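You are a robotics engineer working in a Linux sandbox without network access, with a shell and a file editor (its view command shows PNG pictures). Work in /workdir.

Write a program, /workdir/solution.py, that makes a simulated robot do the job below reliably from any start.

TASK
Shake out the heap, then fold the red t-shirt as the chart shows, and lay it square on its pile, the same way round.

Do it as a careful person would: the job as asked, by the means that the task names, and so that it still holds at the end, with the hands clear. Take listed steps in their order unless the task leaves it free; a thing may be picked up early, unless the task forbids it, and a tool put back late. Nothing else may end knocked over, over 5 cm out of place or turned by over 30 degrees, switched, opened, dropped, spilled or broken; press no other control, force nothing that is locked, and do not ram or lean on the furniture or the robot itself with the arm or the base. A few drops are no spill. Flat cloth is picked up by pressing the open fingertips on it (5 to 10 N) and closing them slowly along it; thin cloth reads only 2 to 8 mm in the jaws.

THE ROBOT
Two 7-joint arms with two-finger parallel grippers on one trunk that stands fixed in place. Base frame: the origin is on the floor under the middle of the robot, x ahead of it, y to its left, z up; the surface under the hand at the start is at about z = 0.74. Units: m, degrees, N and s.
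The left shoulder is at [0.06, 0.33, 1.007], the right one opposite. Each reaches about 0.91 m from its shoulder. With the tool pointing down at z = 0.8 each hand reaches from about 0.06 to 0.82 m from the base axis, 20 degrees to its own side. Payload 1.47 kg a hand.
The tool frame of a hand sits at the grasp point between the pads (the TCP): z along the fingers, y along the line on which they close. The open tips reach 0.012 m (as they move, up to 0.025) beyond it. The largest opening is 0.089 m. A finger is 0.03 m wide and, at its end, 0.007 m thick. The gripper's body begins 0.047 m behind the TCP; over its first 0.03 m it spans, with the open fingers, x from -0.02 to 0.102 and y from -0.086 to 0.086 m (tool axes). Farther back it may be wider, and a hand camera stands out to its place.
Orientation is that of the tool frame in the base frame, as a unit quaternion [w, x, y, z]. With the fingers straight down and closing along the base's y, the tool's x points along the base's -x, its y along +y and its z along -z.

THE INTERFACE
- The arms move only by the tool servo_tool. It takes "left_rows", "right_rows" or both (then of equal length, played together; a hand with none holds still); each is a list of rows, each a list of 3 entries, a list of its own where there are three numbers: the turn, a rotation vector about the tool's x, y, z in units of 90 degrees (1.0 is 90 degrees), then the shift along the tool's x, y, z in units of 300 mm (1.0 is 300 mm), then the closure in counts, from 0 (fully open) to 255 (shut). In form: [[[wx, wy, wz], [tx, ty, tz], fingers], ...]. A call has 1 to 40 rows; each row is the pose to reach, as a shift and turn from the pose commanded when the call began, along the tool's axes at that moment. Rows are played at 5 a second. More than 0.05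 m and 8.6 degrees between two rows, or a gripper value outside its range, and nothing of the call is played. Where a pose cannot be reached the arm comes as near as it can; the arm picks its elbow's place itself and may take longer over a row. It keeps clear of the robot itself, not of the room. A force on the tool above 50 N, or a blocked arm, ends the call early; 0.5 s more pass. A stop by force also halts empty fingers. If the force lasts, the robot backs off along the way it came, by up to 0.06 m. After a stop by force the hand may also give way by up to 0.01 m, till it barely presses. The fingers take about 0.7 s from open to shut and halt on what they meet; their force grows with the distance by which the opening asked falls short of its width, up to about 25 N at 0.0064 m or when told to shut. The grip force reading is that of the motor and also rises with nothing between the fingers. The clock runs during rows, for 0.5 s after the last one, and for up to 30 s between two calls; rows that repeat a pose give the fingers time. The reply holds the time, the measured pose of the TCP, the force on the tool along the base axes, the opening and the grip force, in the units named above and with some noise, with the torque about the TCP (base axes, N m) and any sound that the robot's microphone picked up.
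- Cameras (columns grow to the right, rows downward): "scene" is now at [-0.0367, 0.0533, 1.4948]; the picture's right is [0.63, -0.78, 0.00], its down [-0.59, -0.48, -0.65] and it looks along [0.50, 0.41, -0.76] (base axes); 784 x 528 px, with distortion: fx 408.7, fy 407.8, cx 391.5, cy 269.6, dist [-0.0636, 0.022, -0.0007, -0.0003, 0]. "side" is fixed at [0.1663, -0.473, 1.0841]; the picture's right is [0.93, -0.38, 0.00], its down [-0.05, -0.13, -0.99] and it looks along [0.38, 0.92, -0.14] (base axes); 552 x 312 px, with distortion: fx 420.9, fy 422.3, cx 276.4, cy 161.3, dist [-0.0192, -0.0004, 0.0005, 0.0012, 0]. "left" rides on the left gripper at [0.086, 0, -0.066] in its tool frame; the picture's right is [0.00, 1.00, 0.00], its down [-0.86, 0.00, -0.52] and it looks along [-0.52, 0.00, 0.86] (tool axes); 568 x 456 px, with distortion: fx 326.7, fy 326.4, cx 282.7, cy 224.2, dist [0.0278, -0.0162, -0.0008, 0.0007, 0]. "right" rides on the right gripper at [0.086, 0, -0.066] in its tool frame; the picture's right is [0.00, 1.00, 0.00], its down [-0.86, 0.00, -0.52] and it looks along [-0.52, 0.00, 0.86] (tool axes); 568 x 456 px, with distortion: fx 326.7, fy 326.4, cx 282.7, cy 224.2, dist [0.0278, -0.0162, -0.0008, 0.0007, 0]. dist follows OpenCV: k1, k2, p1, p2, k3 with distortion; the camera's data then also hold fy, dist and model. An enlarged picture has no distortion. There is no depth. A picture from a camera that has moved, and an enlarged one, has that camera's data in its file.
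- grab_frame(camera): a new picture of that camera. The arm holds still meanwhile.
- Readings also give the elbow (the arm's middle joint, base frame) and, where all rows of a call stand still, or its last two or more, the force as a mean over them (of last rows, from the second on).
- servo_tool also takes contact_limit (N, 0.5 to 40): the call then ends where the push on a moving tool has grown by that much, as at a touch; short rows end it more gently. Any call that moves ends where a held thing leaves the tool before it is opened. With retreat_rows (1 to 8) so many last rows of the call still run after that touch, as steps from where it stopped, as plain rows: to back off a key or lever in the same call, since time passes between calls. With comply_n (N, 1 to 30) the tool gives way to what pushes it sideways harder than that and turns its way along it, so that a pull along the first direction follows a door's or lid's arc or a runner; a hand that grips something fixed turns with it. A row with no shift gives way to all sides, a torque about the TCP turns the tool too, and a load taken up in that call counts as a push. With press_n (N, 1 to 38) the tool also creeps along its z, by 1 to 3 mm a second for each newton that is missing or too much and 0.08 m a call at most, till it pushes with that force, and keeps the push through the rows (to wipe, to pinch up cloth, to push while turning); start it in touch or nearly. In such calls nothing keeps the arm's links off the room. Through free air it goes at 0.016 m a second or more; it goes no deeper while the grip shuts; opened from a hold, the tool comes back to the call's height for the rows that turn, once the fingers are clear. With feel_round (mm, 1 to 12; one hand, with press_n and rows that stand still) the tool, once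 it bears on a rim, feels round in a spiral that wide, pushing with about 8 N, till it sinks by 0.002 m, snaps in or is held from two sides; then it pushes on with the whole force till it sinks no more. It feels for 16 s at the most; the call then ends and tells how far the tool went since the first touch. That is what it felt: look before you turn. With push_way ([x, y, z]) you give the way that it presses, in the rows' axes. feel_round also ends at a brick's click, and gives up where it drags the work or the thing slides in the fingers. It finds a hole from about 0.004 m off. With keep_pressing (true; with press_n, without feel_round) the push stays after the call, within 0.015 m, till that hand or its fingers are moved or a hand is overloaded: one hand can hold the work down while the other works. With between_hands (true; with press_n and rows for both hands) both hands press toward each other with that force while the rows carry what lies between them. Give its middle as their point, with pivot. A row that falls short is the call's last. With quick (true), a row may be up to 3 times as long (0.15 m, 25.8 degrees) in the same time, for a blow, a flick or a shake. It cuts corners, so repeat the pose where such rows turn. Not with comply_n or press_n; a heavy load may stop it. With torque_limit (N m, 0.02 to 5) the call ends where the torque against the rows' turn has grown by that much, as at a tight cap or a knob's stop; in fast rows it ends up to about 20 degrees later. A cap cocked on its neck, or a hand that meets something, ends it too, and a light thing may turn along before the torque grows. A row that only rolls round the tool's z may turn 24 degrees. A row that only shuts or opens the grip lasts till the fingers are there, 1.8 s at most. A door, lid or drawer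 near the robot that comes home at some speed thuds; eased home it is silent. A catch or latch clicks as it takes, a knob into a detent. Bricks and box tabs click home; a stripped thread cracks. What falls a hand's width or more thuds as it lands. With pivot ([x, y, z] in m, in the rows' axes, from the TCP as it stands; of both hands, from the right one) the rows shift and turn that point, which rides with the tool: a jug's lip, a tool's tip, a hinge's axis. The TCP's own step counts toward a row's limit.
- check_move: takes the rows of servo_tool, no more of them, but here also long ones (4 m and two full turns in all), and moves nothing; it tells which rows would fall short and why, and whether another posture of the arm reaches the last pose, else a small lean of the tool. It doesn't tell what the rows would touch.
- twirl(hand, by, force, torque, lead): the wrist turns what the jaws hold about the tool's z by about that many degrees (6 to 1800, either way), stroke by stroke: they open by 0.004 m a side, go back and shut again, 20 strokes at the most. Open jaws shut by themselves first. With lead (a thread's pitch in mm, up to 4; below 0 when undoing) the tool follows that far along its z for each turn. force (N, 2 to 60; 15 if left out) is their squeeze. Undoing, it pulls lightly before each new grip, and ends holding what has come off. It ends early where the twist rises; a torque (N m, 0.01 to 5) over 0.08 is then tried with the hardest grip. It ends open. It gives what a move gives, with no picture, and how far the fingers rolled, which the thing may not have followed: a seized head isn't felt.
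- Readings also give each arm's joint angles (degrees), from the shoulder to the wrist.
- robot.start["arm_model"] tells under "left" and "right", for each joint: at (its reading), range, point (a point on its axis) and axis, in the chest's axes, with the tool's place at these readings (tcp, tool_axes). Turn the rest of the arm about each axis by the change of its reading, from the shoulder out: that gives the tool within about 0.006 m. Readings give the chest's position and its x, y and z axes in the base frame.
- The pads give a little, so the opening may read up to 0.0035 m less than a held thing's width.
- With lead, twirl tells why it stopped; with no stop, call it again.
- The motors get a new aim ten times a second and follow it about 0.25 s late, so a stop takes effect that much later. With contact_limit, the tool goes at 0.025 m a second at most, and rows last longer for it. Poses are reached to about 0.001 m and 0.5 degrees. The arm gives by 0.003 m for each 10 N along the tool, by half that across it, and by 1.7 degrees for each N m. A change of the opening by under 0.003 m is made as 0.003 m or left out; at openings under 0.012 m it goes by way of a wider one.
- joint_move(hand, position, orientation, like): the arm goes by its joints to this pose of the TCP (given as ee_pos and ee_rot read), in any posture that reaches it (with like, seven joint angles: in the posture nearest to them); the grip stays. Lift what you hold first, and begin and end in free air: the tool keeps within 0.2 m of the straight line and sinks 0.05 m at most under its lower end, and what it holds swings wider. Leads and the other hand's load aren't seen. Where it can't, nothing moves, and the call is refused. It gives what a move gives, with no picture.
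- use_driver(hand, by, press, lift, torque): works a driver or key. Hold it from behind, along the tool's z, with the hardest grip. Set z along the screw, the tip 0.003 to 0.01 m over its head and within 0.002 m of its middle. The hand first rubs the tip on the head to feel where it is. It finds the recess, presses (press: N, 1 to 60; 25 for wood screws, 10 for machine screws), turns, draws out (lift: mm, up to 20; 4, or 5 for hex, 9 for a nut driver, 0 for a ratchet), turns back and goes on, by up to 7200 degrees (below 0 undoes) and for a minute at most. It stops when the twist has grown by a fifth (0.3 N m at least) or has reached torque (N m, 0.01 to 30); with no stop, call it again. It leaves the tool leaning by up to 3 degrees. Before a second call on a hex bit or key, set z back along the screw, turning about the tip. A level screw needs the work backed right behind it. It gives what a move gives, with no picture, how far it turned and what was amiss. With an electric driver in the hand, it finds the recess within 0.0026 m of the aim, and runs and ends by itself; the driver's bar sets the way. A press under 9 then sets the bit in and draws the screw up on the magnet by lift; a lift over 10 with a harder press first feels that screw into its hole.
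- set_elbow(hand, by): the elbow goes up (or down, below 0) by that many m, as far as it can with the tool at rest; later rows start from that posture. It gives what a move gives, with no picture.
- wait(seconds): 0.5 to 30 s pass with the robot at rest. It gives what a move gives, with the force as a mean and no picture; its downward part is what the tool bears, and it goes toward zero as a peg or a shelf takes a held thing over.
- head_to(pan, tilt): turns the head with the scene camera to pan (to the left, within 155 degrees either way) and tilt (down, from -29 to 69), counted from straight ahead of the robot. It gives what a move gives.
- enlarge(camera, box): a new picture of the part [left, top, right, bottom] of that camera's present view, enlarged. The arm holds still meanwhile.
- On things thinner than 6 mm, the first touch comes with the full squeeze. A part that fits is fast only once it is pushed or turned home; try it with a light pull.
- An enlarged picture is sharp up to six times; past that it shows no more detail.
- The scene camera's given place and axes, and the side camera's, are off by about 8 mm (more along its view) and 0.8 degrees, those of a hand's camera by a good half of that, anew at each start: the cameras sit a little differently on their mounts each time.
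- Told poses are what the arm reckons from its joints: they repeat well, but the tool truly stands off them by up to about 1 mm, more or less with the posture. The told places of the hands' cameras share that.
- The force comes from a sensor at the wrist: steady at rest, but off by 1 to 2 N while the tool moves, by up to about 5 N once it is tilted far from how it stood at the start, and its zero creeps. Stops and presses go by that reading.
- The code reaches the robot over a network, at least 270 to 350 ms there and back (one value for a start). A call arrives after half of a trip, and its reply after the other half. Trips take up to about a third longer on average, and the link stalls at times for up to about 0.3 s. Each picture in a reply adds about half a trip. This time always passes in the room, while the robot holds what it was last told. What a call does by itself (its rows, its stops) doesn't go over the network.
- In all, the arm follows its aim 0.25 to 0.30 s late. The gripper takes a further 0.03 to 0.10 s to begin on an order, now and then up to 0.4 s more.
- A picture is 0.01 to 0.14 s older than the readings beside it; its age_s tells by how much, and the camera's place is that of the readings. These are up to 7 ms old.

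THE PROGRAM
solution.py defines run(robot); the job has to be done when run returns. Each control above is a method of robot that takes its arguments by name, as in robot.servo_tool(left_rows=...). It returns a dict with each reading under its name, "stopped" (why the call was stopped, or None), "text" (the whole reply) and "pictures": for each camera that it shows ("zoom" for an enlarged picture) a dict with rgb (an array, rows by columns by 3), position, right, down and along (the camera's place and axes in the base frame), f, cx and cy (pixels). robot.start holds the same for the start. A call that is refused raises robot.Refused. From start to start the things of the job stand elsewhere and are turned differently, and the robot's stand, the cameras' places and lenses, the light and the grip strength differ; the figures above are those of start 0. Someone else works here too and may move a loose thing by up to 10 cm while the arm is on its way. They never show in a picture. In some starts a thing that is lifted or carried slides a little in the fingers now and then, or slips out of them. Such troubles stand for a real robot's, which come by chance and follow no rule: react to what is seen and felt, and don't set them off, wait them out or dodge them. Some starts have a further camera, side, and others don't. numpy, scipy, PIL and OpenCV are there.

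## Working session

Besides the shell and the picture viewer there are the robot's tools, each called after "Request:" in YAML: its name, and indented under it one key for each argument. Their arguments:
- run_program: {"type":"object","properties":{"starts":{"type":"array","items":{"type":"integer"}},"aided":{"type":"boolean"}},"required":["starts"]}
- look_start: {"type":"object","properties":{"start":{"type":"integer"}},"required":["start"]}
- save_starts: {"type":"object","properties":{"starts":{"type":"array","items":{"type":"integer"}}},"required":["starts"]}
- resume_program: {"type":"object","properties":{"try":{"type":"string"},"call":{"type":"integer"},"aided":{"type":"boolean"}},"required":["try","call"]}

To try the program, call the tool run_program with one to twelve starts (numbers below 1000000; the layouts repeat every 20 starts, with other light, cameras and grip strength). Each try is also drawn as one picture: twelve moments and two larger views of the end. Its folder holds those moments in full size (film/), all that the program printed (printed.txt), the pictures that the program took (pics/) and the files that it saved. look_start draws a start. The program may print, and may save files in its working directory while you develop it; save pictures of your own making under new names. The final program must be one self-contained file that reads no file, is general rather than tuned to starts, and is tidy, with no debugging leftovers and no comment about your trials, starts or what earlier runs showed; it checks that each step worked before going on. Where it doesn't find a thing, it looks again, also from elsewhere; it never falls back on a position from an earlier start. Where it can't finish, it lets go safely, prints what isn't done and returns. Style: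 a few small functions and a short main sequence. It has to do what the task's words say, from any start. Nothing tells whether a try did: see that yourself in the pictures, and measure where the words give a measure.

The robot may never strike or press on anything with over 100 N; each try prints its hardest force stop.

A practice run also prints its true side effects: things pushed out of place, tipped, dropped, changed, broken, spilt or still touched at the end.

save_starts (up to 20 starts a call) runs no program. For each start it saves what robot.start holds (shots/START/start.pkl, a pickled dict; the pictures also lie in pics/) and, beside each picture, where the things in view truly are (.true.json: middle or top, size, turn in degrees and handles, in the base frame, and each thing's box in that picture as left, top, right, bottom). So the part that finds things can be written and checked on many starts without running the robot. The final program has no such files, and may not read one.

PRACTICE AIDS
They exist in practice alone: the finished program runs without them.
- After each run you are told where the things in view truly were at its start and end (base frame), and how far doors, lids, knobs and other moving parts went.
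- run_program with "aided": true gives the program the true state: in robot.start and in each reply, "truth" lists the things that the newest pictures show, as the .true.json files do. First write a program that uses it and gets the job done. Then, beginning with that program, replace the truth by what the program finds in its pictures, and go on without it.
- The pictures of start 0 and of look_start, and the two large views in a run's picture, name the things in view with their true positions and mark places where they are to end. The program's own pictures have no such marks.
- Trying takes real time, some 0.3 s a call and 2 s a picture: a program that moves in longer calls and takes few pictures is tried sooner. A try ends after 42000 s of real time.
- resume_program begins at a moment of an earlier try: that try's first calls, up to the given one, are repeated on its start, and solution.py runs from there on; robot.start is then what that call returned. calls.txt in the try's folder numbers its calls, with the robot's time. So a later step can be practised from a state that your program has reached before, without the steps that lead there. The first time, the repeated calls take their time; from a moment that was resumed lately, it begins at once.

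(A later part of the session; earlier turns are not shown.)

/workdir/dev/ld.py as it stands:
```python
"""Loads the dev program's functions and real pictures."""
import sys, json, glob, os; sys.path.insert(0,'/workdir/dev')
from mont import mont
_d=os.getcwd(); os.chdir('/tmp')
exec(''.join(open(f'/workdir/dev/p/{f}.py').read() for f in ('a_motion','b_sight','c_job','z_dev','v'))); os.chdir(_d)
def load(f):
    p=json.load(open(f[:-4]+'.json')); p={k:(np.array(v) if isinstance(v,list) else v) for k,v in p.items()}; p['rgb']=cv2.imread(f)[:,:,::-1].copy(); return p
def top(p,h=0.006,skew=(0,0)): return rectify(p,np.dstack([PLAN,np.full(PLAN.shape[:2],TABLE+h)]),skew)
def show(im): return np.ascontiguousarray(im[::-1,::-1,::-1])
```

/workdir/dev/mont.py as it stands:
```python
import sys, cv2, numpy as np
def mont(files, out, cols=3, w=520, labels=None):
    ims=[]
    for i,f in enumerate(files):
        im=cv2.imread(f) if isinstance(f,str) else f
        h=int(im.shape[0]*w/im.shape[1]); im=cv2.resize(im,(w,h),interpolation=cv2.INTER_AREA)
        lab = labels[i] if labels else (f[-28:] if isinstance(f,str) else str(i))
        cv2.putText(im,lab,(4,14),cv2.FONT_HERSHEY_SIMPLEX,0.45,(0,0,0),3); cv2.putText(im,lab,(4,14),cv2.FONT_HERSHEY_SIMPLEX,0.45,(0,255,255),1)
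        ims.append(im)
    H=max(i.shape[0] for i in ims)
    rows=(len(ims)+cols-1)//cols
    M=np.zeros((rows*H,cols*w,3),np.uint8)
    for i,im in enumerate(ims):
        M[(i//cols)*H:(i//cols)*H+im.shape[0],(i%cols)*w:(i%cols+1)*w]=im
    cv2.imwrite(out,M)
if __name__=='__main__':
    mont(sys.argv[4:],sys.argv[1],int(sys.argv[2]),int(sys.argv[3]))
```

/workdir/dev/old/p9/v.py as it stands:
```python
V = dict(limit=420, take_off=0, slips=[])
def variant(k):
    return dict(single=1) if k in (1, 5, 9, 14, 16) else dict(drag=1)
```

View /workdir/dev/m1.png

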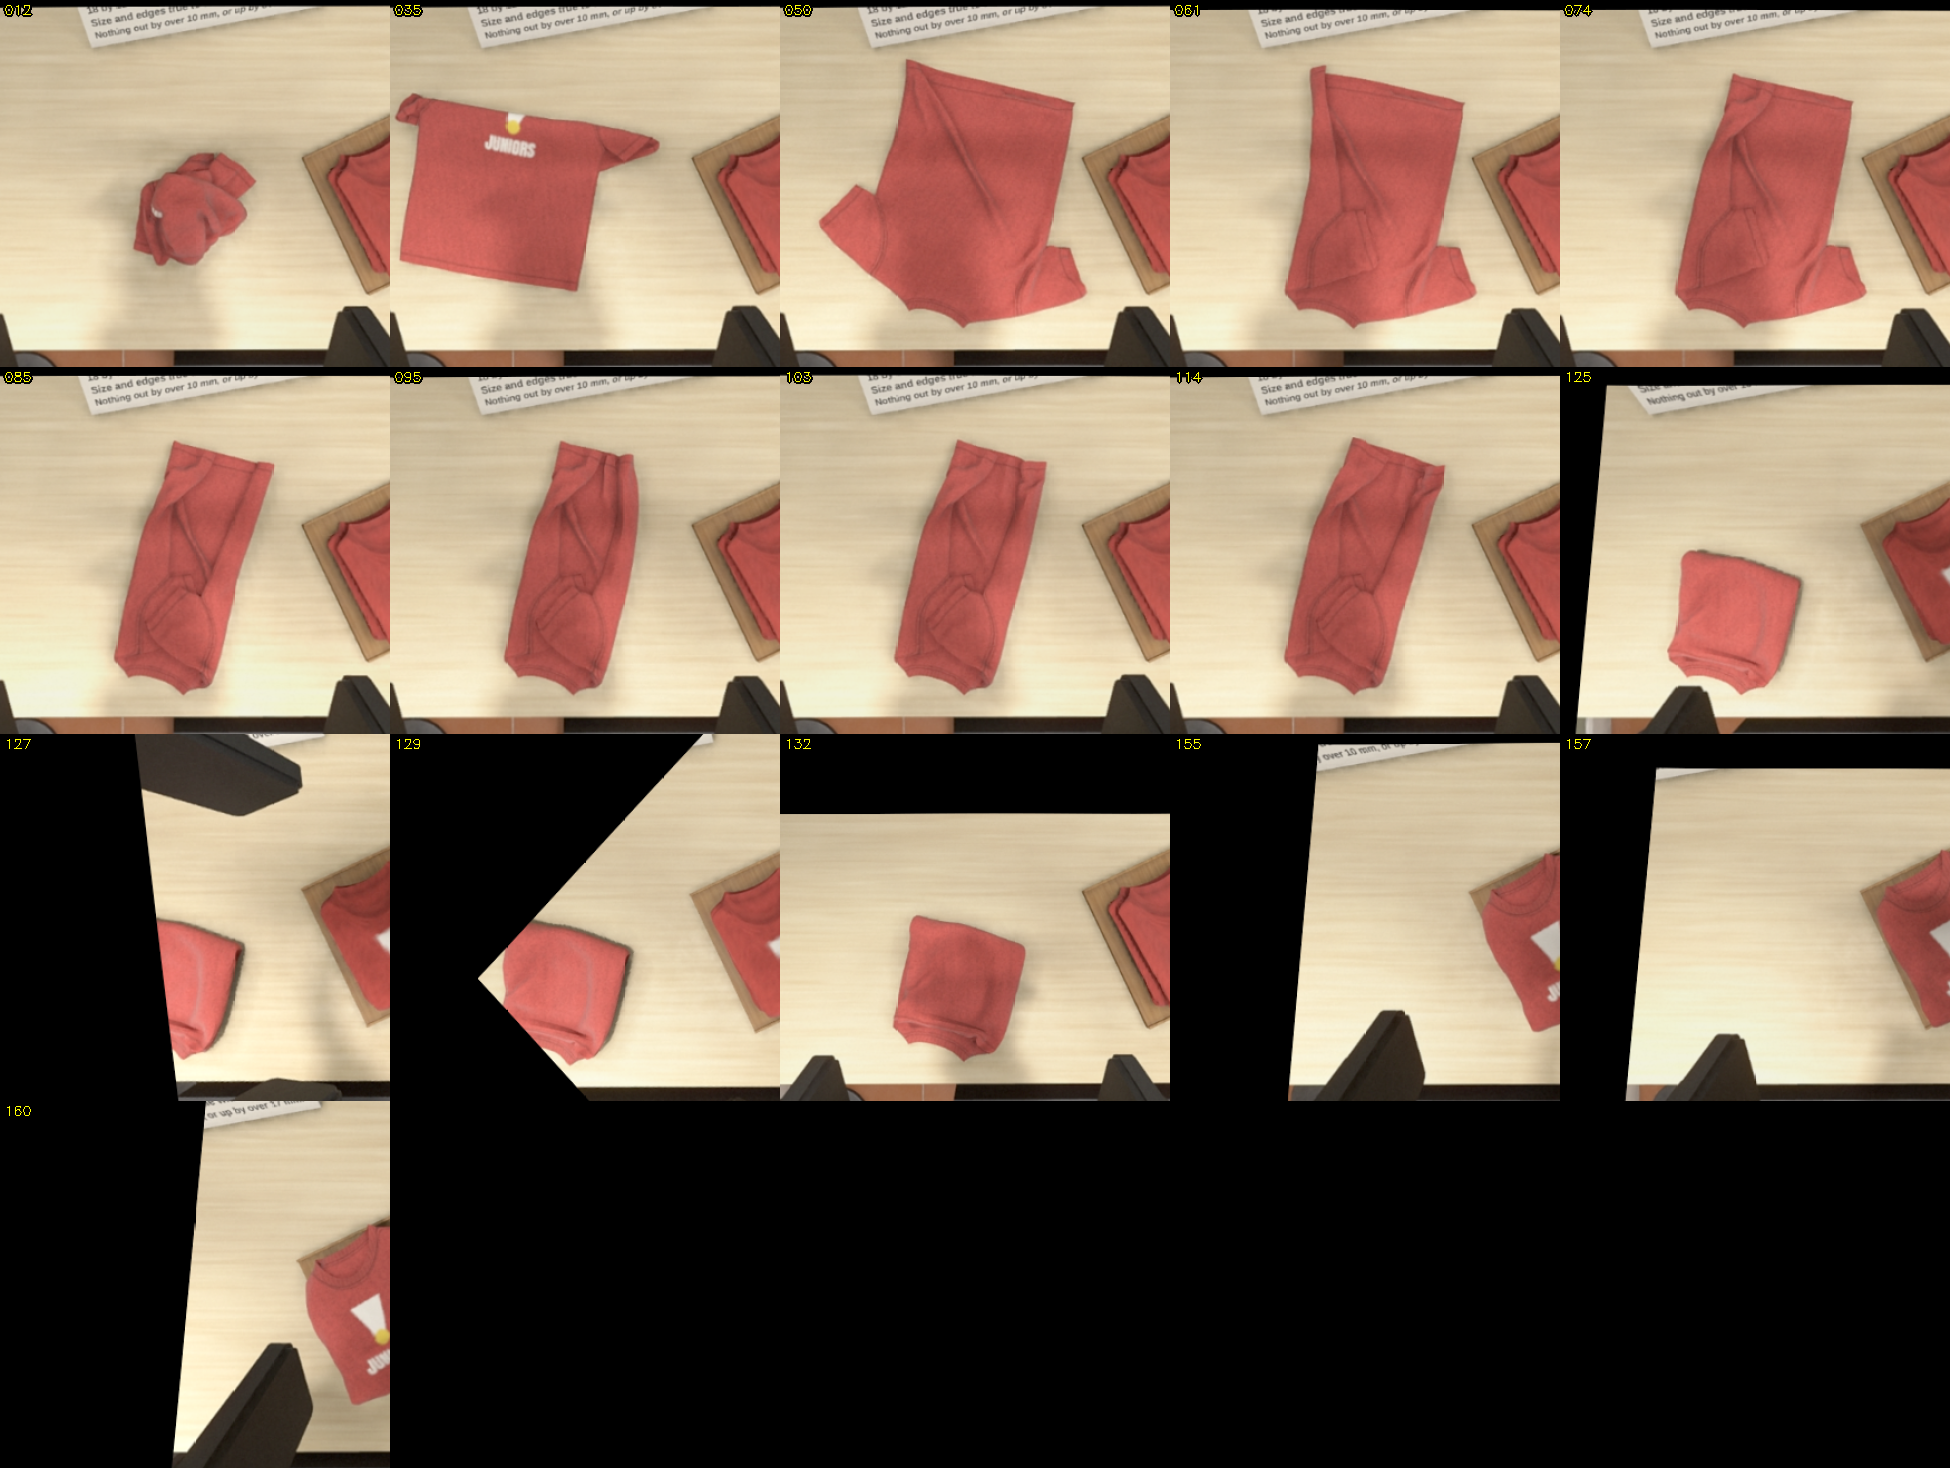

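```bash
cd /workdir; cat > dev/seq2.py <<'EOF'
"""seq2.py run out starts: pictures from the flat shirt on, one row a try."""
import sys; sys.path.insert(0,'/workdir/dev')
from ld import *
ims=[];labs=[]; N=9
for s in sys.argv[3:]:
    fs=sorted(glob.glob(f'/workdir/runs/{sys.argv[1]}_start{s}/pics/*_left.png'))[5:]
    fs=fs[:-7]+[fs[-4]]
    fs=fs[-N:]
    row=[]
    for f in fs:
        im=show(top(load(f)))[50:345,120:400]; im=np.clip(255*(im/np.percentile(im,97))**0.75*0.95,0,255).astype(np.uint8); row.append(im)
    ims+=[row[0]*0]*(N-len(row))+row; labs+=['']*(N-len(row))+[s+' '+os.path.basename(f)[:3] for f in fs]
mont(ims,sys.argv[2],N,220,labs)
EOF
python3 dev/seq2.py 019 dev/m1.png 200 201 202 203 204 205; python3 dev/seq2.py 019 dev/m2.png 206 207 208 209 210 211
```

```text
(no output)
```

View /workdir/dev/m1.png

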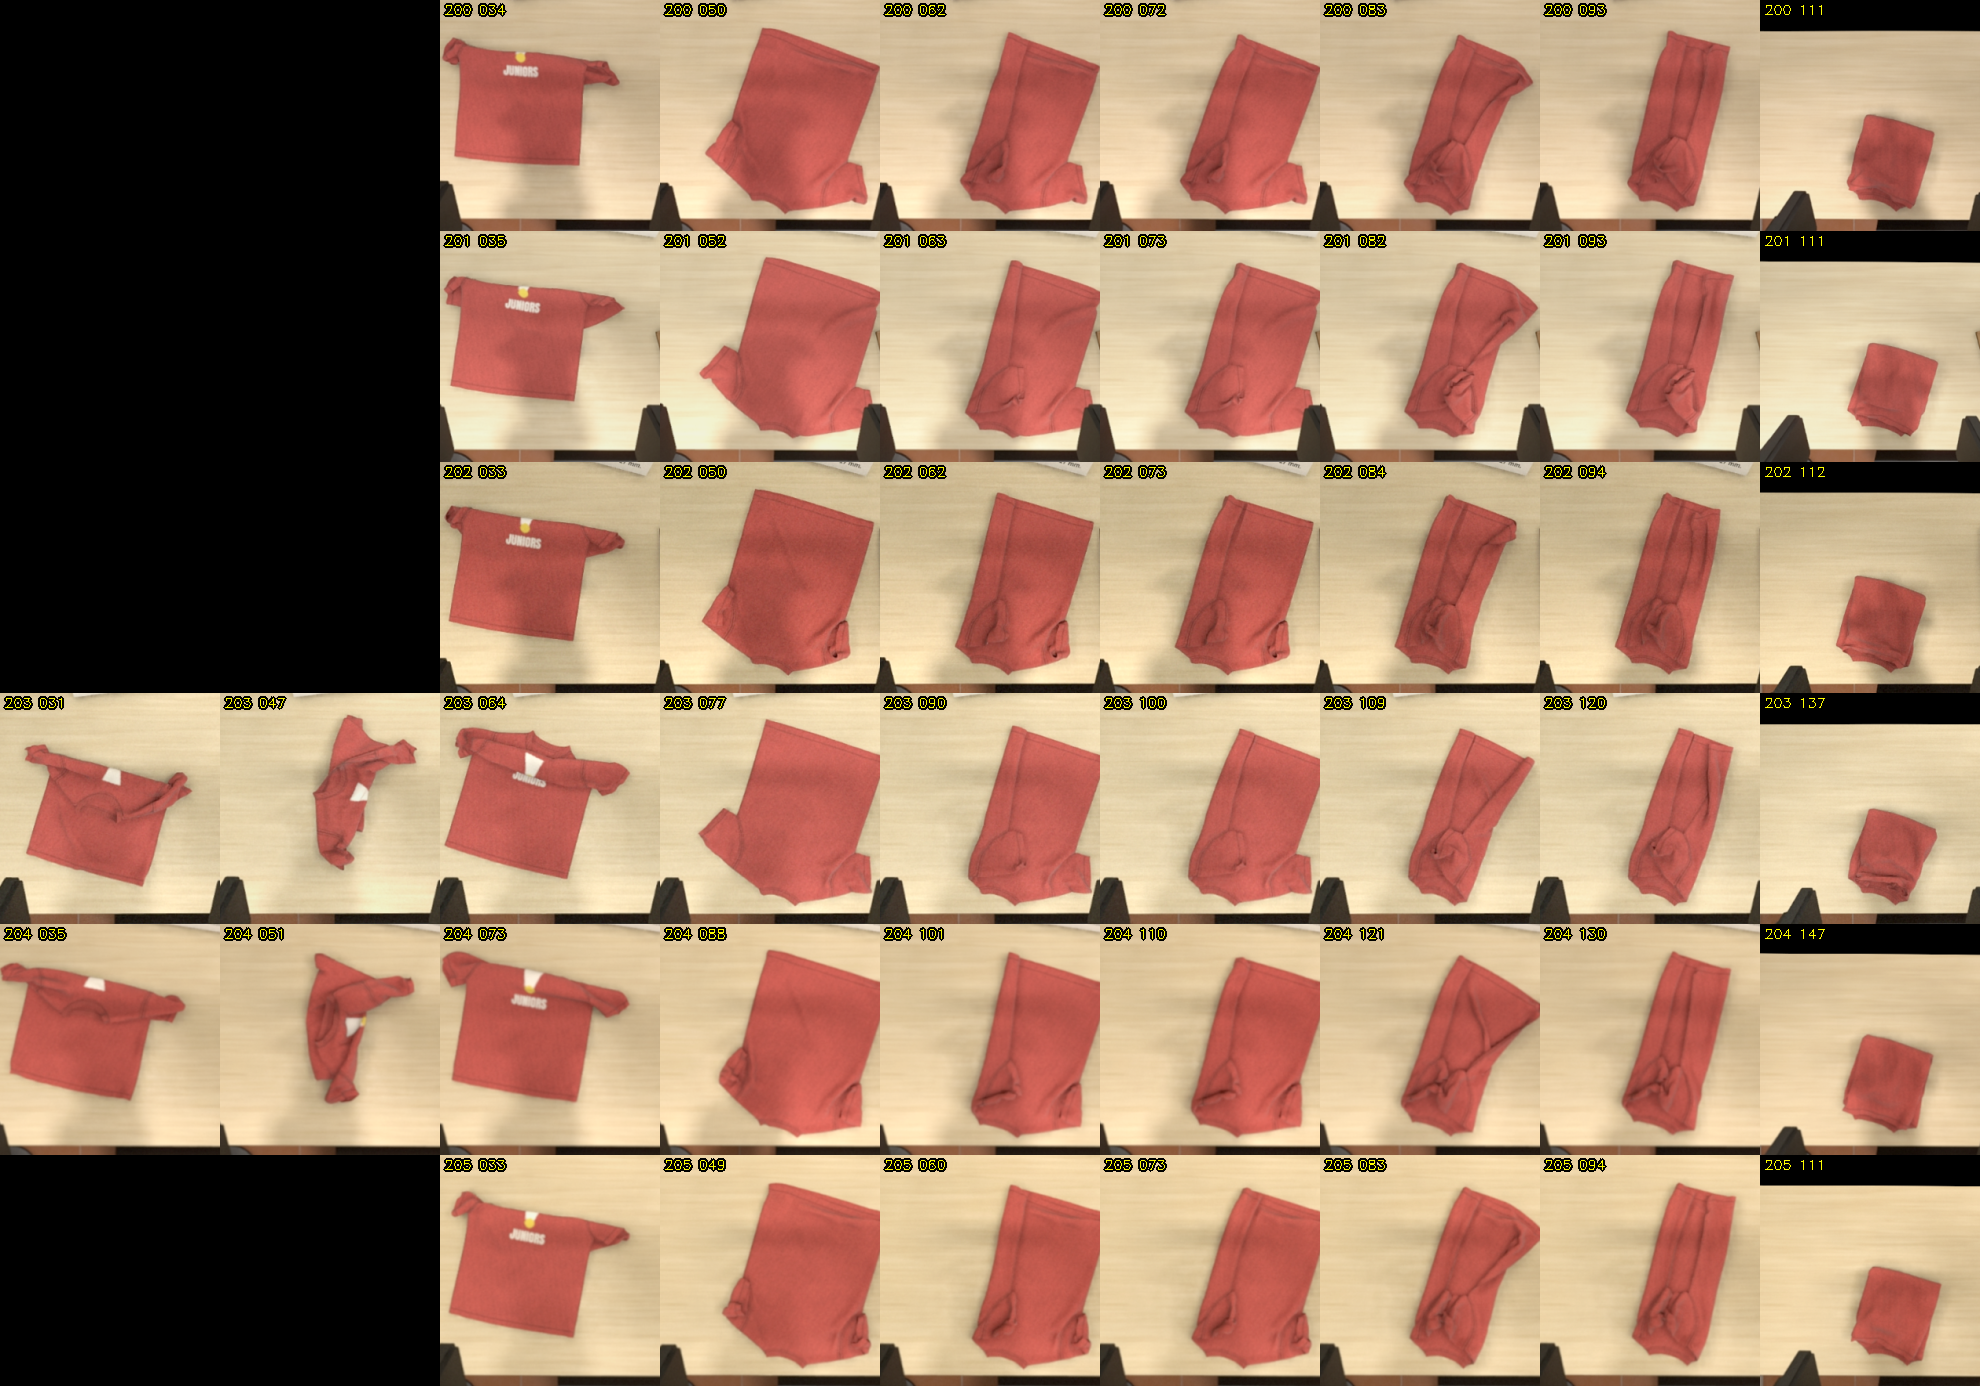

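View /workdir/dev/m2.png

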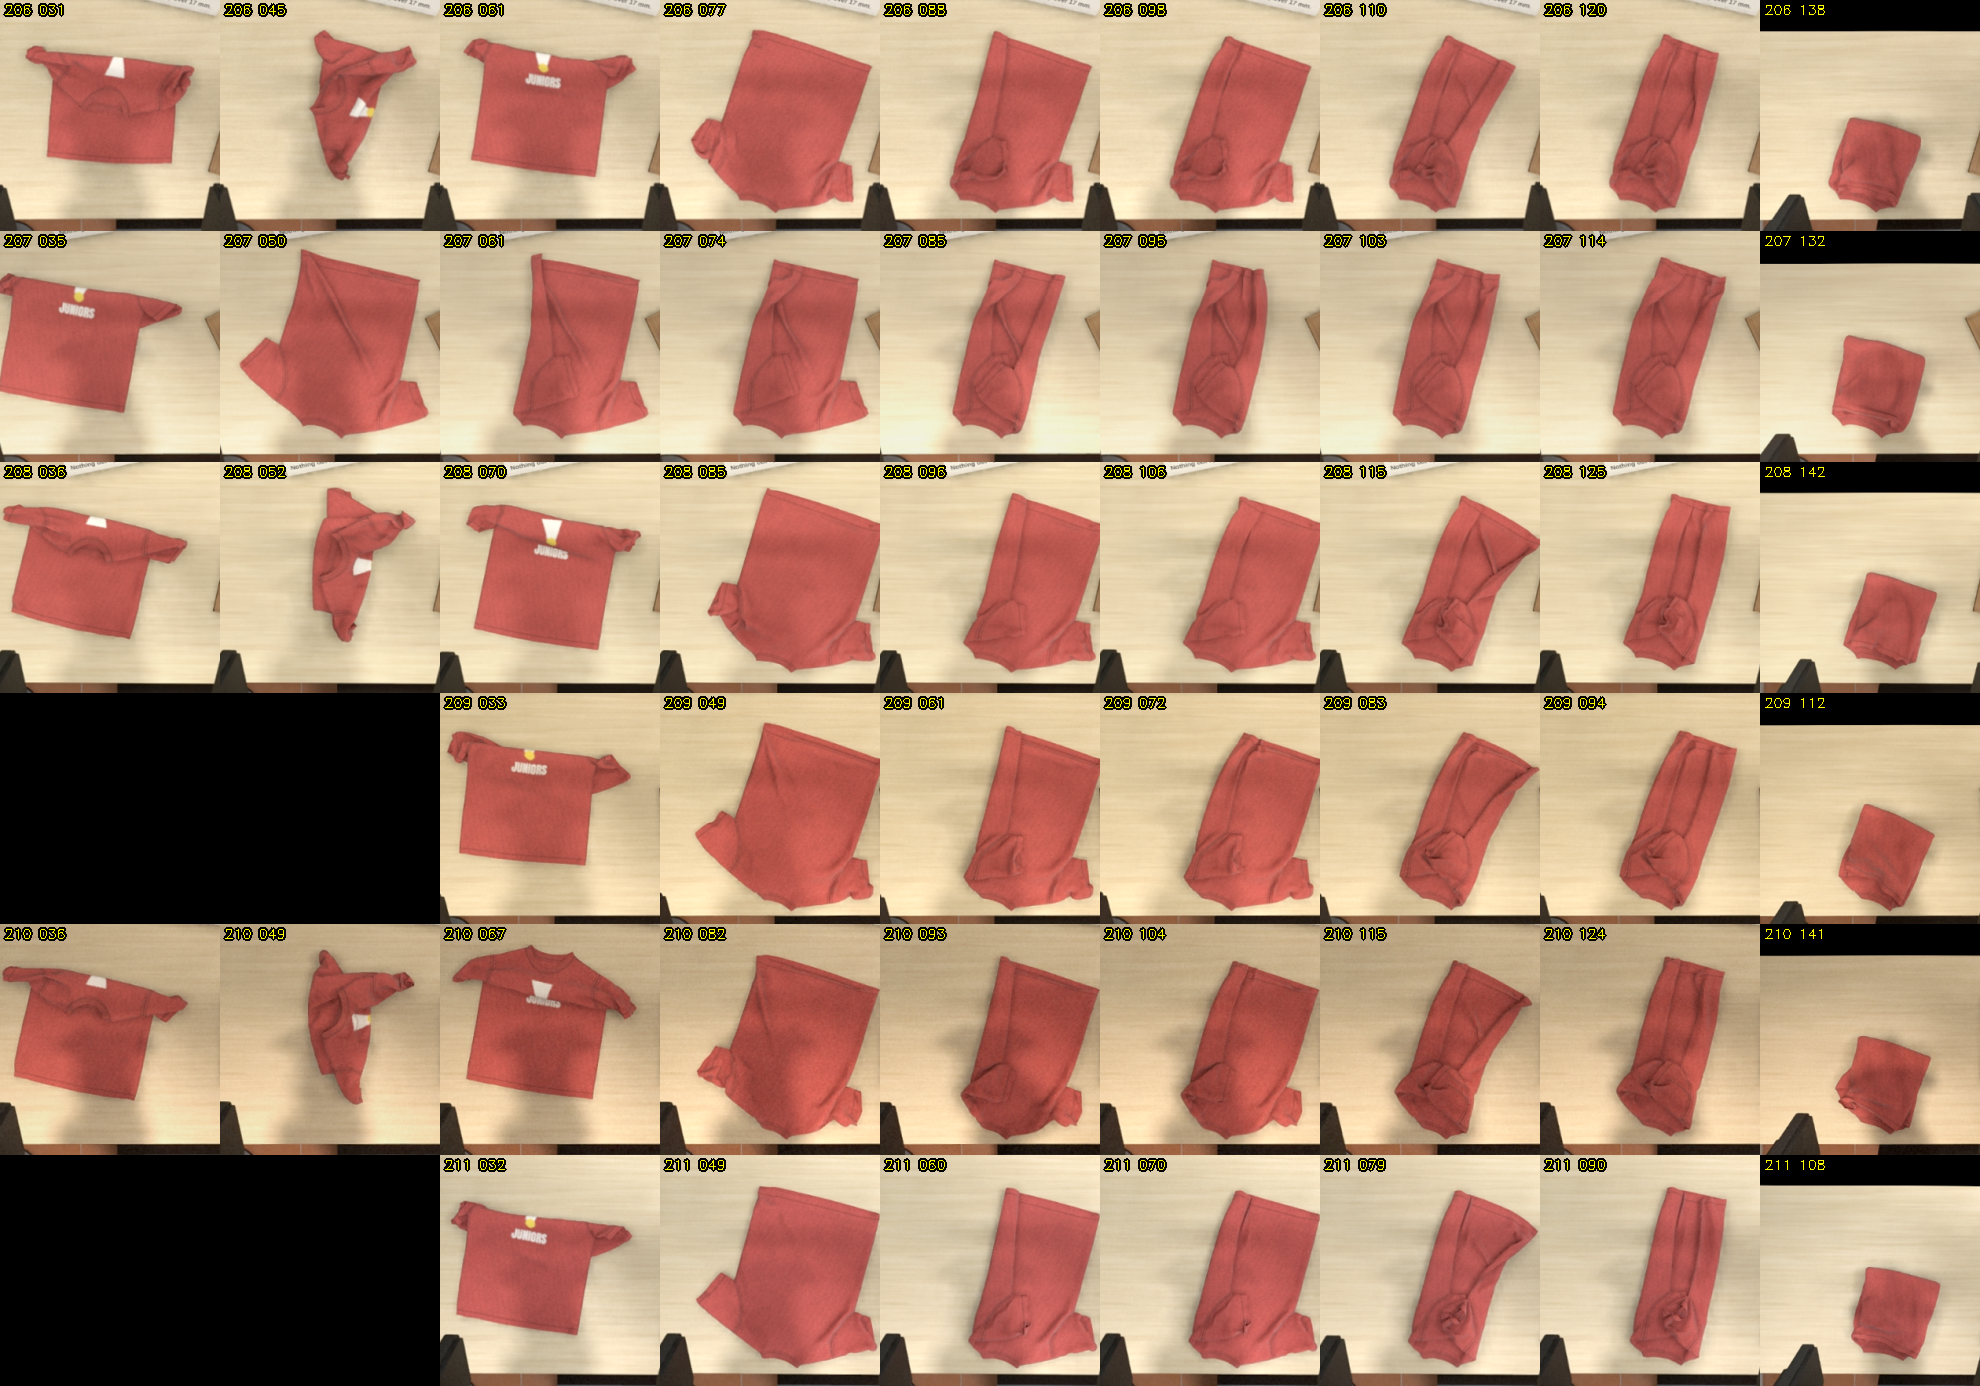

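```bash
cd /workdir; ls -la dev dev/p dev/old; ls runs | cut -c1-3 | sort | uniq -c; cat dev/mk.sh dev/fin.py dev/p/z_dev.py dev/p/v.py dev/st.py
```

```text
dev:
total 98192
drwxr-xr-x  4 agent agent     4096 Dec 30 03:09 .
drwxr-xr-x  8 agent agent     4096 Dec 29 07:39 ..
-rw-r--r--  1 agent agent      711 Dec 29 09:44 al.py
-rw-r--r--  1 agent agent     1003 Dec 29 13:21 cf.py
-rw-r--r--  1 agent agent     1031 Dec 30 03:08 ck.py
-rw-r--r--  1 agent agent    13716 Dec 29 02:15 cloth.py
-rw-r--r--  1 agent agent      651 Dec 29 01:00 e1.py
-rw-r--r--  1 agent agent     1267 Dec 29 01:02 e2.py
-rw-r--r--  1 agent agent     1224 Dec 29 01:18 e3.py
-rw-r--r--  1 agent agent     6355 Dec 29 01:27 e4.py
-rw-r--r--  1 agent agent     2624 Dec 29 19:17 en.py
-rw-r--r--  1 agent agent      258 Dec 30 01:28 fin.py
-rw-r--r--  1 agent agent     1106 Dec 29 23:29 geo.py
-rw-r--r--  1 agent agent      732 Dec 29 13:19 grid.py
-rw-r--r--  1 agent agent    47144 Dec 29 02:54 heap0.npy
-rw-r--r--  1 agent agent    47144 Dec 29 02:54 heap1.npy
-rw-r--r--  1 agent agent    47144 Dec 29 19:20 heap100.npy
-rw-r--r--  1 agent agent    47144 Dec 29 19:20 heap101.npy
-rw-r--r--  1 agent agent    47144 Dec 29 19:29 heap102.npy
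-rw-r--r--  1 agent agent    47144 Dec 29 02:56 heap200.npy
-rw-r--r--  1 agent agent    47144 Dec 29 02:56 heap201.npy
-rw-r--r--  1 agent agent 94167994 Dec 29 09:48 hems.pkl
-rw-r--r--  1 agent agent     1423 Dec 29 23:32 hf.py
-rw-r--r--  1 agent agent     1073 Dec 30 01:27 hf2.py
-rw-r--r--  1 agent agent     1268 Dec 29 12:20 hm.py
-rw-r--r--  1 agent agent     9452 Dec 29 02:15 jit.py
-rw-r--r--  1 agent agent     1349 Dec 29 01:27 kin.py
-rw-r--r--  1 agent agent      634 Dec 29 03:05 ld.py
-rwxr-xr-x  1 agent agent      210 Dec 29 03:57 lg.sh
-rw-r--r--  1 agent agent     6542 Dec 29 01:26 lib.py
-rw-r--r--  1 agent agent  2675496 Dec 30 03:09 m1.png
-rw-r--r--  1 agent agent  3083051 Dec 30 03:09 m2.png
-rwxr-xr-x  1 agent agent      110 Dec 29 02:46 mk.sh
-rw-r--r--  1 agent agent    16597 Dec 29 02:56 mock.py
-rw-r--r--  1 agent agent     2397 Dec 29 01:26 mock0.py
-rw-r--r--  1 agent agent      857 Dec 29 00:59 mont.py
-rw-r--r--  1 agent agent      424 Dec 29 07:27 mv.py
-rw-r--r--  1 agent agent     1355 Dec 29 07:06 near.py
-rw-r--r--  1 agent agent      901 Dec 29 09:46 near2.py
-rw-r--r--  1 agent agent     1063 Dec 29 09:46 near3.py
-rw-r--r--  1 agent agent     1109 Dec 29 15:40 nk.py
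-rw-r--r--  1 agent agent     1465 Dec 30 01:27 nk2.py
drwxr-xr-x 13 agent agent     4096 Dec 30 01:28 old
-rw-r--r--  1 agent agent      488 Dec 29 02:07 ov.py
drwxr-xr-x  2 agent agent     4096 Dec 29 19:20 p
-rw-r--r--  1 agent agent      781 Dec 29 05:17 pin.py
-rw-r--r--  1 agent agent     1018 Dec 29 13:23 pl.py
-rw-r--r--  1 agent agent     1130 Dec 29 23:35 pr.py
-rw-r--r--  1 agent agent     1511 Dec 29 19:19 rp.py
-rw-r--r--  1 agent agent      445 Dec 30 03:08 seq.py
-rw-r--r--  1 agent agent      615 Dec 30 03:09 seq2.py
-rwxr-xr-x  1 agent agent      611 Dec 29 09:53 sm.sh
-rw-r--r--  1 agent agent     1544 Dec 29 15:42 so.py
-rw-r--r--  1 agent agent     1497 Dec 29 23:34 so2.py
-rw-r--r--  1 agent agent     1558 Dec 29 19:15 sq.py
-rw-r--r--  1 agent agent     1230 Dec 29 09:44 st.py
-rw-r--r--  1 agent agent      644 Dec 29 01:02 t.py
-rw-r--r--  1 agent agent     1447 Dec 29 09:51 t_face.py
-rw-r--r--  1 agent agent     1143 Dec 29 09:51 t_face2.py
-rw-r--r--  1 agent agent      506 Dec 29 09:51 t_face3.py
-rw-r--r--  1 agent agent      514 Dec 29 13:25 t_rec.py
-rw-r--r--  1 agent agent     1585 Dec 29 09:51 t_step.py
-rw-r--r--  1 agent agent     2623 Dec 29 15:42 tr.py
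-rw-r--r--  1 agent agent      920 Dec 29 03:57 tv.py
-rw-r--r--  1 agent agent     1798 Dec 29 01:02 vis.py

dev/old:
total 96
drwxr-xr-x 13 agent agent  4096 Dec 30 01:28 .
drwxr-xr-x  4 agent agent  4096 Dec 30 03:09 ..
-rw-r--r--  1 agent agent 44584 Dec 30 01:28 final1.py
drwxr-xr-x  2 agent agent  4096 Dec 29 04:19 p1
drwxr-xr-x  2 agent agent  4096 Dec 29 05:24 p2
drwxr-xr-x  2 agent agent  4096 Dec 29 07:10 p3
drwxr-xr-x  2 agent agent  4096 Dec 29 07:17 p3b
drwxr-xr-x  2 agent agent  4096 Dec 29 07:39 p4
drwxr-xr-x  2 agent agent  4096 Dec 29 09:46 p4b
drwxr-xr-x  2 agent agent  4096 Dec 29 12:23 p5
drwxr-xr-x  2 agent agent  4096 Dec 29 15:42 p6
drwxr-xr-x  2 agent agent  4096 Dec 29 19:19 p7
drwxr-xr-x  2 agent agent  4096 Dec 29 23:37 p8
drwxr-xr-x  2 agent agent  4096 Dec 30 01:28 p9

dev/p:
total 72
drwxr-xr-x 2 agent agent  4096 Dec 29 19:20 .
drwxr-xr-x 4 agent agent  4096 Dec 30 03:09 ..
-rw-r--r-- 1 agent agent  7733 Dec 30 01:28 a_motion.py
-rw-r--r-- 1 agent agent 12868 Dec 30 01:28 b_sight.py
-rw-r--r-- 1 agent agent 26919 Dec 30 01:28 c_job.py
-rw-r--r-- 1 agent agent    69 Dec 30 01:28 v.py
-rw-r--r-- 1 agent agent  3162 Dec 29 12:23 x.py
-rw-r--r-- 1 agent agent  2819 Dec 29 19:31 z_dev.py
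      1 002
      1 003
     12 004
     12 005
      1 006
      1 007
     12 008
     12 009
     12 010
     12 011
     12 012
     12 013
      1 014
     12 015
     12 016
     12 017
     12 018
     12 019
#!/bin/bash
cd /workdir/dev/p; cat a_motion.py b_sight.py c_job.py z_dev.py v.py > ${1:-/workdir/solution.py}
import re
s=''.join(open(f'/workdir/dev/p/{n}.py').read() for n in('a_motion','b_sight','c_job'))
s=''.join(l for l in s.splitlines(True) if not l.rstrip().endswith('# DEV'))
open('/workdir/solution.py','w').write(re.sub(r'\n{4,}','\n\n\n',s).rstrip()+'\n')

import time as _time
LOG = open('log.txt', 'w'); T0 = _time.time()
np.set_printoptions(precision=3, suppress=True, linewidth=220)
STEP = ['', 0]
def log(*a):
    print(*a, file=LOG); LOG.flush()
    if str(a[0]).startswith('STEP'): STEP[:] = [' '.join(map(str, a[:2])), 0]
TRUTH = {}
def truth_of(r):
    t = next((t for t in r.get('truth', []) if t['name'] == 'red t-shirt'), None)
    if t: TRUTH.update(t); log('      truth', t['own_corners'], 'neck', t['neck'], 'open', t['lies_open'], 'top', t['top_z'], 'centre', t['centre'], 'corners', t.get('corners'))
    p = sorted([(t['centre'], t['yaw']) for t in r.get('truth', []) if t['name'].startswith(('folded', 'shirt board'))], key=lambda q: -q[0][2])
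    if p and p != TRUTH.get('pile'): TRUTH['pile'] = p; log('      truth pile', p)
def note(arms, path, call, astray):
    s = arms.state
    log(f"  t{s['time']} r{_time.time()-T0:.0f} n{len(path)}", {k: v for k, v in call.items() if 'rows' not in k} or '', *[f"|{h[0]} {arms.measured(h).tip} e{norm(arms.measured(h).tip-arms.at[h].tip)*1000:.0f} F{s[h+'_ft_force']} o{s[h+'_opening']} q{[round(q) for q in s[h+'_joint angles']]}" for h in path[0]])
    if s['stopped']: log('    STOP', s['stopped'][:160])
    elif astray: log('    ASTRAY', s['text'][:700].replace('\n', ' / '))
LAYOUT = [[0.443,0.434,0.465,0.06],[0.443,0.434,0.392,0.055],[0.443,0.434,0.457,0.074],[0.437,0.416,0.352,0.03],[0.437,0.416,0.466,0.052],[0.443,0.434,0.455,0.039],[0.437,0.416,0.403,0.077],[0.443,0.434,0.456,0.071],[0.437,0.416,0.482,0.077],[0.443,0.434,0.391,0.067],[0.437,0.416,0.474,0.076],[0.443,0.434,0.381,0.058],[0.437,0.416,0.395,0.065],[0.437,0.416,0.464,0.084],[0.443,0.434,0.419,0.039],[0.437,0.416,0.495,0.071],[0.443,0.434,0.357,0.061],[0.437,0.416,0.468,0.071],[0.443,0.434,0.426,0.069],[0.437,0.416,0.482,0.055]]
def layout(pile): return int(np.argmin(np.linalg.norm(np.array(LAYOUT)[:, 2:] - (TRUTH['pile'][0][0][:2] if TRUTH.get('pile') else [9, 9]), axis=1))) if TRUTH.get('pile') else -1
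def peek(arms, camera):
    if camera in arms.robot.start['pictures']: truth_of(arms.robot.grab_frame(camera=camera))
def test_slip(hold, legs, speed):
    STEP[1] += 1
    if V['slips'] and V['slips'][0][0] in STEP[0] and V['slips'][0][1] == STEP[1]:
        arms = hold.arms; hands = V['slips'].pop(0)[2]; log('TEST SLIP', hands); k = (len(legs) + 1) // 2
        arms.move(*legs[:k], speed=speed); legs = legs[k:] or [{h: arms.at[h] for h in hands}]
        arms.move({**{h: shifted(arms.at[h], 0, 0.05) for h in hands}, 'rows': 2}, {'rows': 3}, {**{h: shifted(arms.at[h], 0, 0.0) for h in hands}, 'rows': 2})
    return legs
def tangle(arms, eyes):
    at = PLAN[eyes.shirt()].mean(0) + V.pop('tangle'); log('STEP tangle')
    Hold(arms, {'left': Spot(at, 90.0)}, Pinch(0.05, 0.025, 0.025, 0)); trail_out(arms, 'left')
V = dict(limit=1500, take_off=0, slips=[])
def variant(k): return {}
"""st.py run stepA,stepB cols width box [starts]: top views of the left pictures that follow the given STEP marks (index offsets with +n)."""
import sys,re; sys.path.insert(0,'/workdir/dev')
from tv import *
def steps(d):
    """[(step name, picture)] for each left picture, named by the last STEP before it."""
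    pics=sorted(glob.glob(d+'/pics/*_left.png'))[1:]; out=[]; name='start'; n=0
    for l in open(d+'/log.txt'):
        if l.startswith('STEP'): name=re.sub(r' (Frame|\{).*','',l[5:].strip()); n=0
        if l.startswith('PIC') and pics: out.append((f'{name}+{n}',pics.pop(0))); n+=1
    return out
if __name__=='__main__':
    run,names,cols,w,box=sys.argv[1:6]; box=(0.17,0.77,0.15,0.78) if box=='-' else eval(box)
    ds=[f'runs/{run}_start{s}' for s in sys.argv[6].split(',')] if len(sys.argv)>6 else sorted(glob.glob(f'runs/{run}_start*'),key=lambda d:int(d.split('start')[1]))
    ims=[];labs=[]
    for d in ds:
        S=dict(steps(d))
        for n in names.split(','):
            ims.append(tv(S[n],box[:4],*box[4:]) if n in S else np.zeros((int((box[1]-box[0])*1000),int((box[3]-box[2])*1000),3),np.uint8)); labs.append(d.split('start')[1]+' '+n)
    mont(ims,'/workdir/dev/m1.png',int(cols),int(w),labs)
```

```bash
cd /workdir; grep -n "DEV" dev/p/*.py; ls runs/018_start1007 runs/017* | head -40; nproc; df -h /workdir | tail -1
```

```text
dev/p/a_motion.py:122:        log('  jump', hand, self.state['time'], np.round(self.state[hand + '_joint angles']))  # DEV
dev/p/a_motion.py:163:        note(self, path, call, astray)  # DEV
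dev/p/b_sight.py:122:    log('  hem misfit', round(best, 2), found)  # DEV
dev/p/b_sight.py:201:        log('PIC'); truth_of(reply)  # DEV
dev/p/b_sight.py:225:        log('pile', self.pile, 'skew', self.skew)  # DEV
dev/p/b_sight.py:256:        log('  print', len(up), len(up) and np.ptp(across[up < up.min() + 0.025]).round(3))  # DEV
dev/p/c_job.py:44:            log('  crowded')  # DEV
dev/p/c_job.py:73:            log('MISSED', list(missed), pinch)  # DEV
dev/p/c_job.py:95:        legs = test_slip(self, legs, speed)  # DEV
dev/p/c_job.py:140:            log('put_down failed')  # DEV
dev/p/c_job.py:150:        log('SETBACK', step.__name__, str(__import__('sys').exc_info()[1])[:200])  # DEV
dev/p/c_job.py:201:        log('  pull', round(hold.width, 3), ((arms.force('right') - arms.force('left'))[:2] @ unit(line)).round(1))  # DEV
dev/p/c_job.py:232:    log('  turned', spots)  # DEV
dev/p/c_job.py:268:    log('  cuffs apart', norm(cuffs[0] - cuffs[1]).round(3))  # DEV
dev/p/c_job.py:301:    log('place', place, 'frame', frame, 'lack body', lacking.round(3), 'sleeves', -sample(depth(mask), frame.world(outline)).min().round(3), 'cover', cover.round(3))  # DEV
dev/p/c_job.py:309:    if V.get('flat') and not tangled: last = shake_by_ends  # DEV
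dev/p/c_job.py:315:        if arms.state['time'] > V['limit'] - 130: raise SystemError('dev time limit')  # DEV
dev/p/c_job.py:317:        log('STEP', step.__name__ + str(int(arms.state['time'])), {hand: (spot.xy, round(spot.inward)) for hand, spot in spots.items()})  # DEV
dev/p/c_job.py:349:    log('fold_in', edge, frame.own(goal)); log('  depth', pinch.depth)  # DEV
dev/p/c_job.py:372:def widths(mask, frame):  # DEV
dev/p/c_job.py:373:    own = frame.own(PLAN[mask])  # DEV
dev/p/c_job.py:374:    for k in (1, -1): log('   widths', k, [round(1000 * float((own[np.abs(own[:, 0] - s) < 0.003, 1] * k).max(initial=0))) for s in np.arange(0.03, 0.43, 0.03)], 'ends', own[:, 0].min().round(3), own[:, 0].max().round(3))  # DEV
dev/p/c_job.py:381:        log('STEP side', side, frame, 'line', line)  # DEV
dev/p/c_job.py:390:            widths(mask, frame)  # DEV
dev/p/c_job.py:399:    log('folded', frame, 'size', found, 'out', out, 'fill', (mask.sum() * CELL ** 2 / np.prod(found)).round(3))  # DEV
dev/p/c_job.py:434:        log('STEP hem fold', reach.round(3)); widths(mask, Frame(frame.world((-0.212, 0)), angle))  # DEV
dev/p/c_job.py:455:    log('packet held', held, 'hang', hang, 'track', track)  # DEV
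dev/p/c_job.py:470:        log('STEP packet')  # DEV
dev/p/c_job.py:476:        log('STEP turn')  # DEV
dev/p/c_job.py:486:    log('  side', side, 'max', out.max().round(3), 'median', np.median(out).round(3))  # DEV
dev/p/c_job.py:492:    log('STEP end')  # DEV
dev/p/c_job.py:496:    log('on pile', 'edges', edges.ravel(), 'ball', ball is not None and pile.frame.own(ball))  # DEV
dev/p/c_job.py:497:    for camera in ('scene', 'side'): peek(eyes.arms, camera)  # DEV
dev/p/c_job.py:498:    if V['take_off']: V['take_off'] -= 1; return False  # DEV
dev/p/c_job.py:505:    log('STEP take_off')  # DEV
dev/p/c_job.py:516:    arms.robot.head_to(pan=20, tilt=48)  # DEV
dev/p/c_job.py:518:    V.update(variant(layout(0))); log('VARIANT', layout(0), V)  # DEV
dev/p/c_job.py:529:            if again and arms.state['time'] > V['limit'] - 200: return  # DEV
dev/p/c_job.py:533:            if V.get('tangle'): tangle(arms, eyes); again = 1  # DEV
dev/p/c_job.py:542:        except SystemError: return  # DEV
dev/p/c_job.py:545:            log('SETBACK', why)  # DEV
runs/017_start100:
calls.txt
film
film.png
log.txt
pics
printed.txt
solution.py

runs/017_start102:
calls.txt
film
film.png
log.txt
pics
printed.txt
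solution.py

runs/017_start103:
calls.txt
film
film.png
log.txt
pics
printed.txt
solution.py

runs/017_start105:
calls.txt
film
film.png
log.txt
pics
printed.txt
solution.py

runs/017_start106:
calls.txt
film
film.png
2
/dev/vda        252G  3.7G   78G   5% /
```

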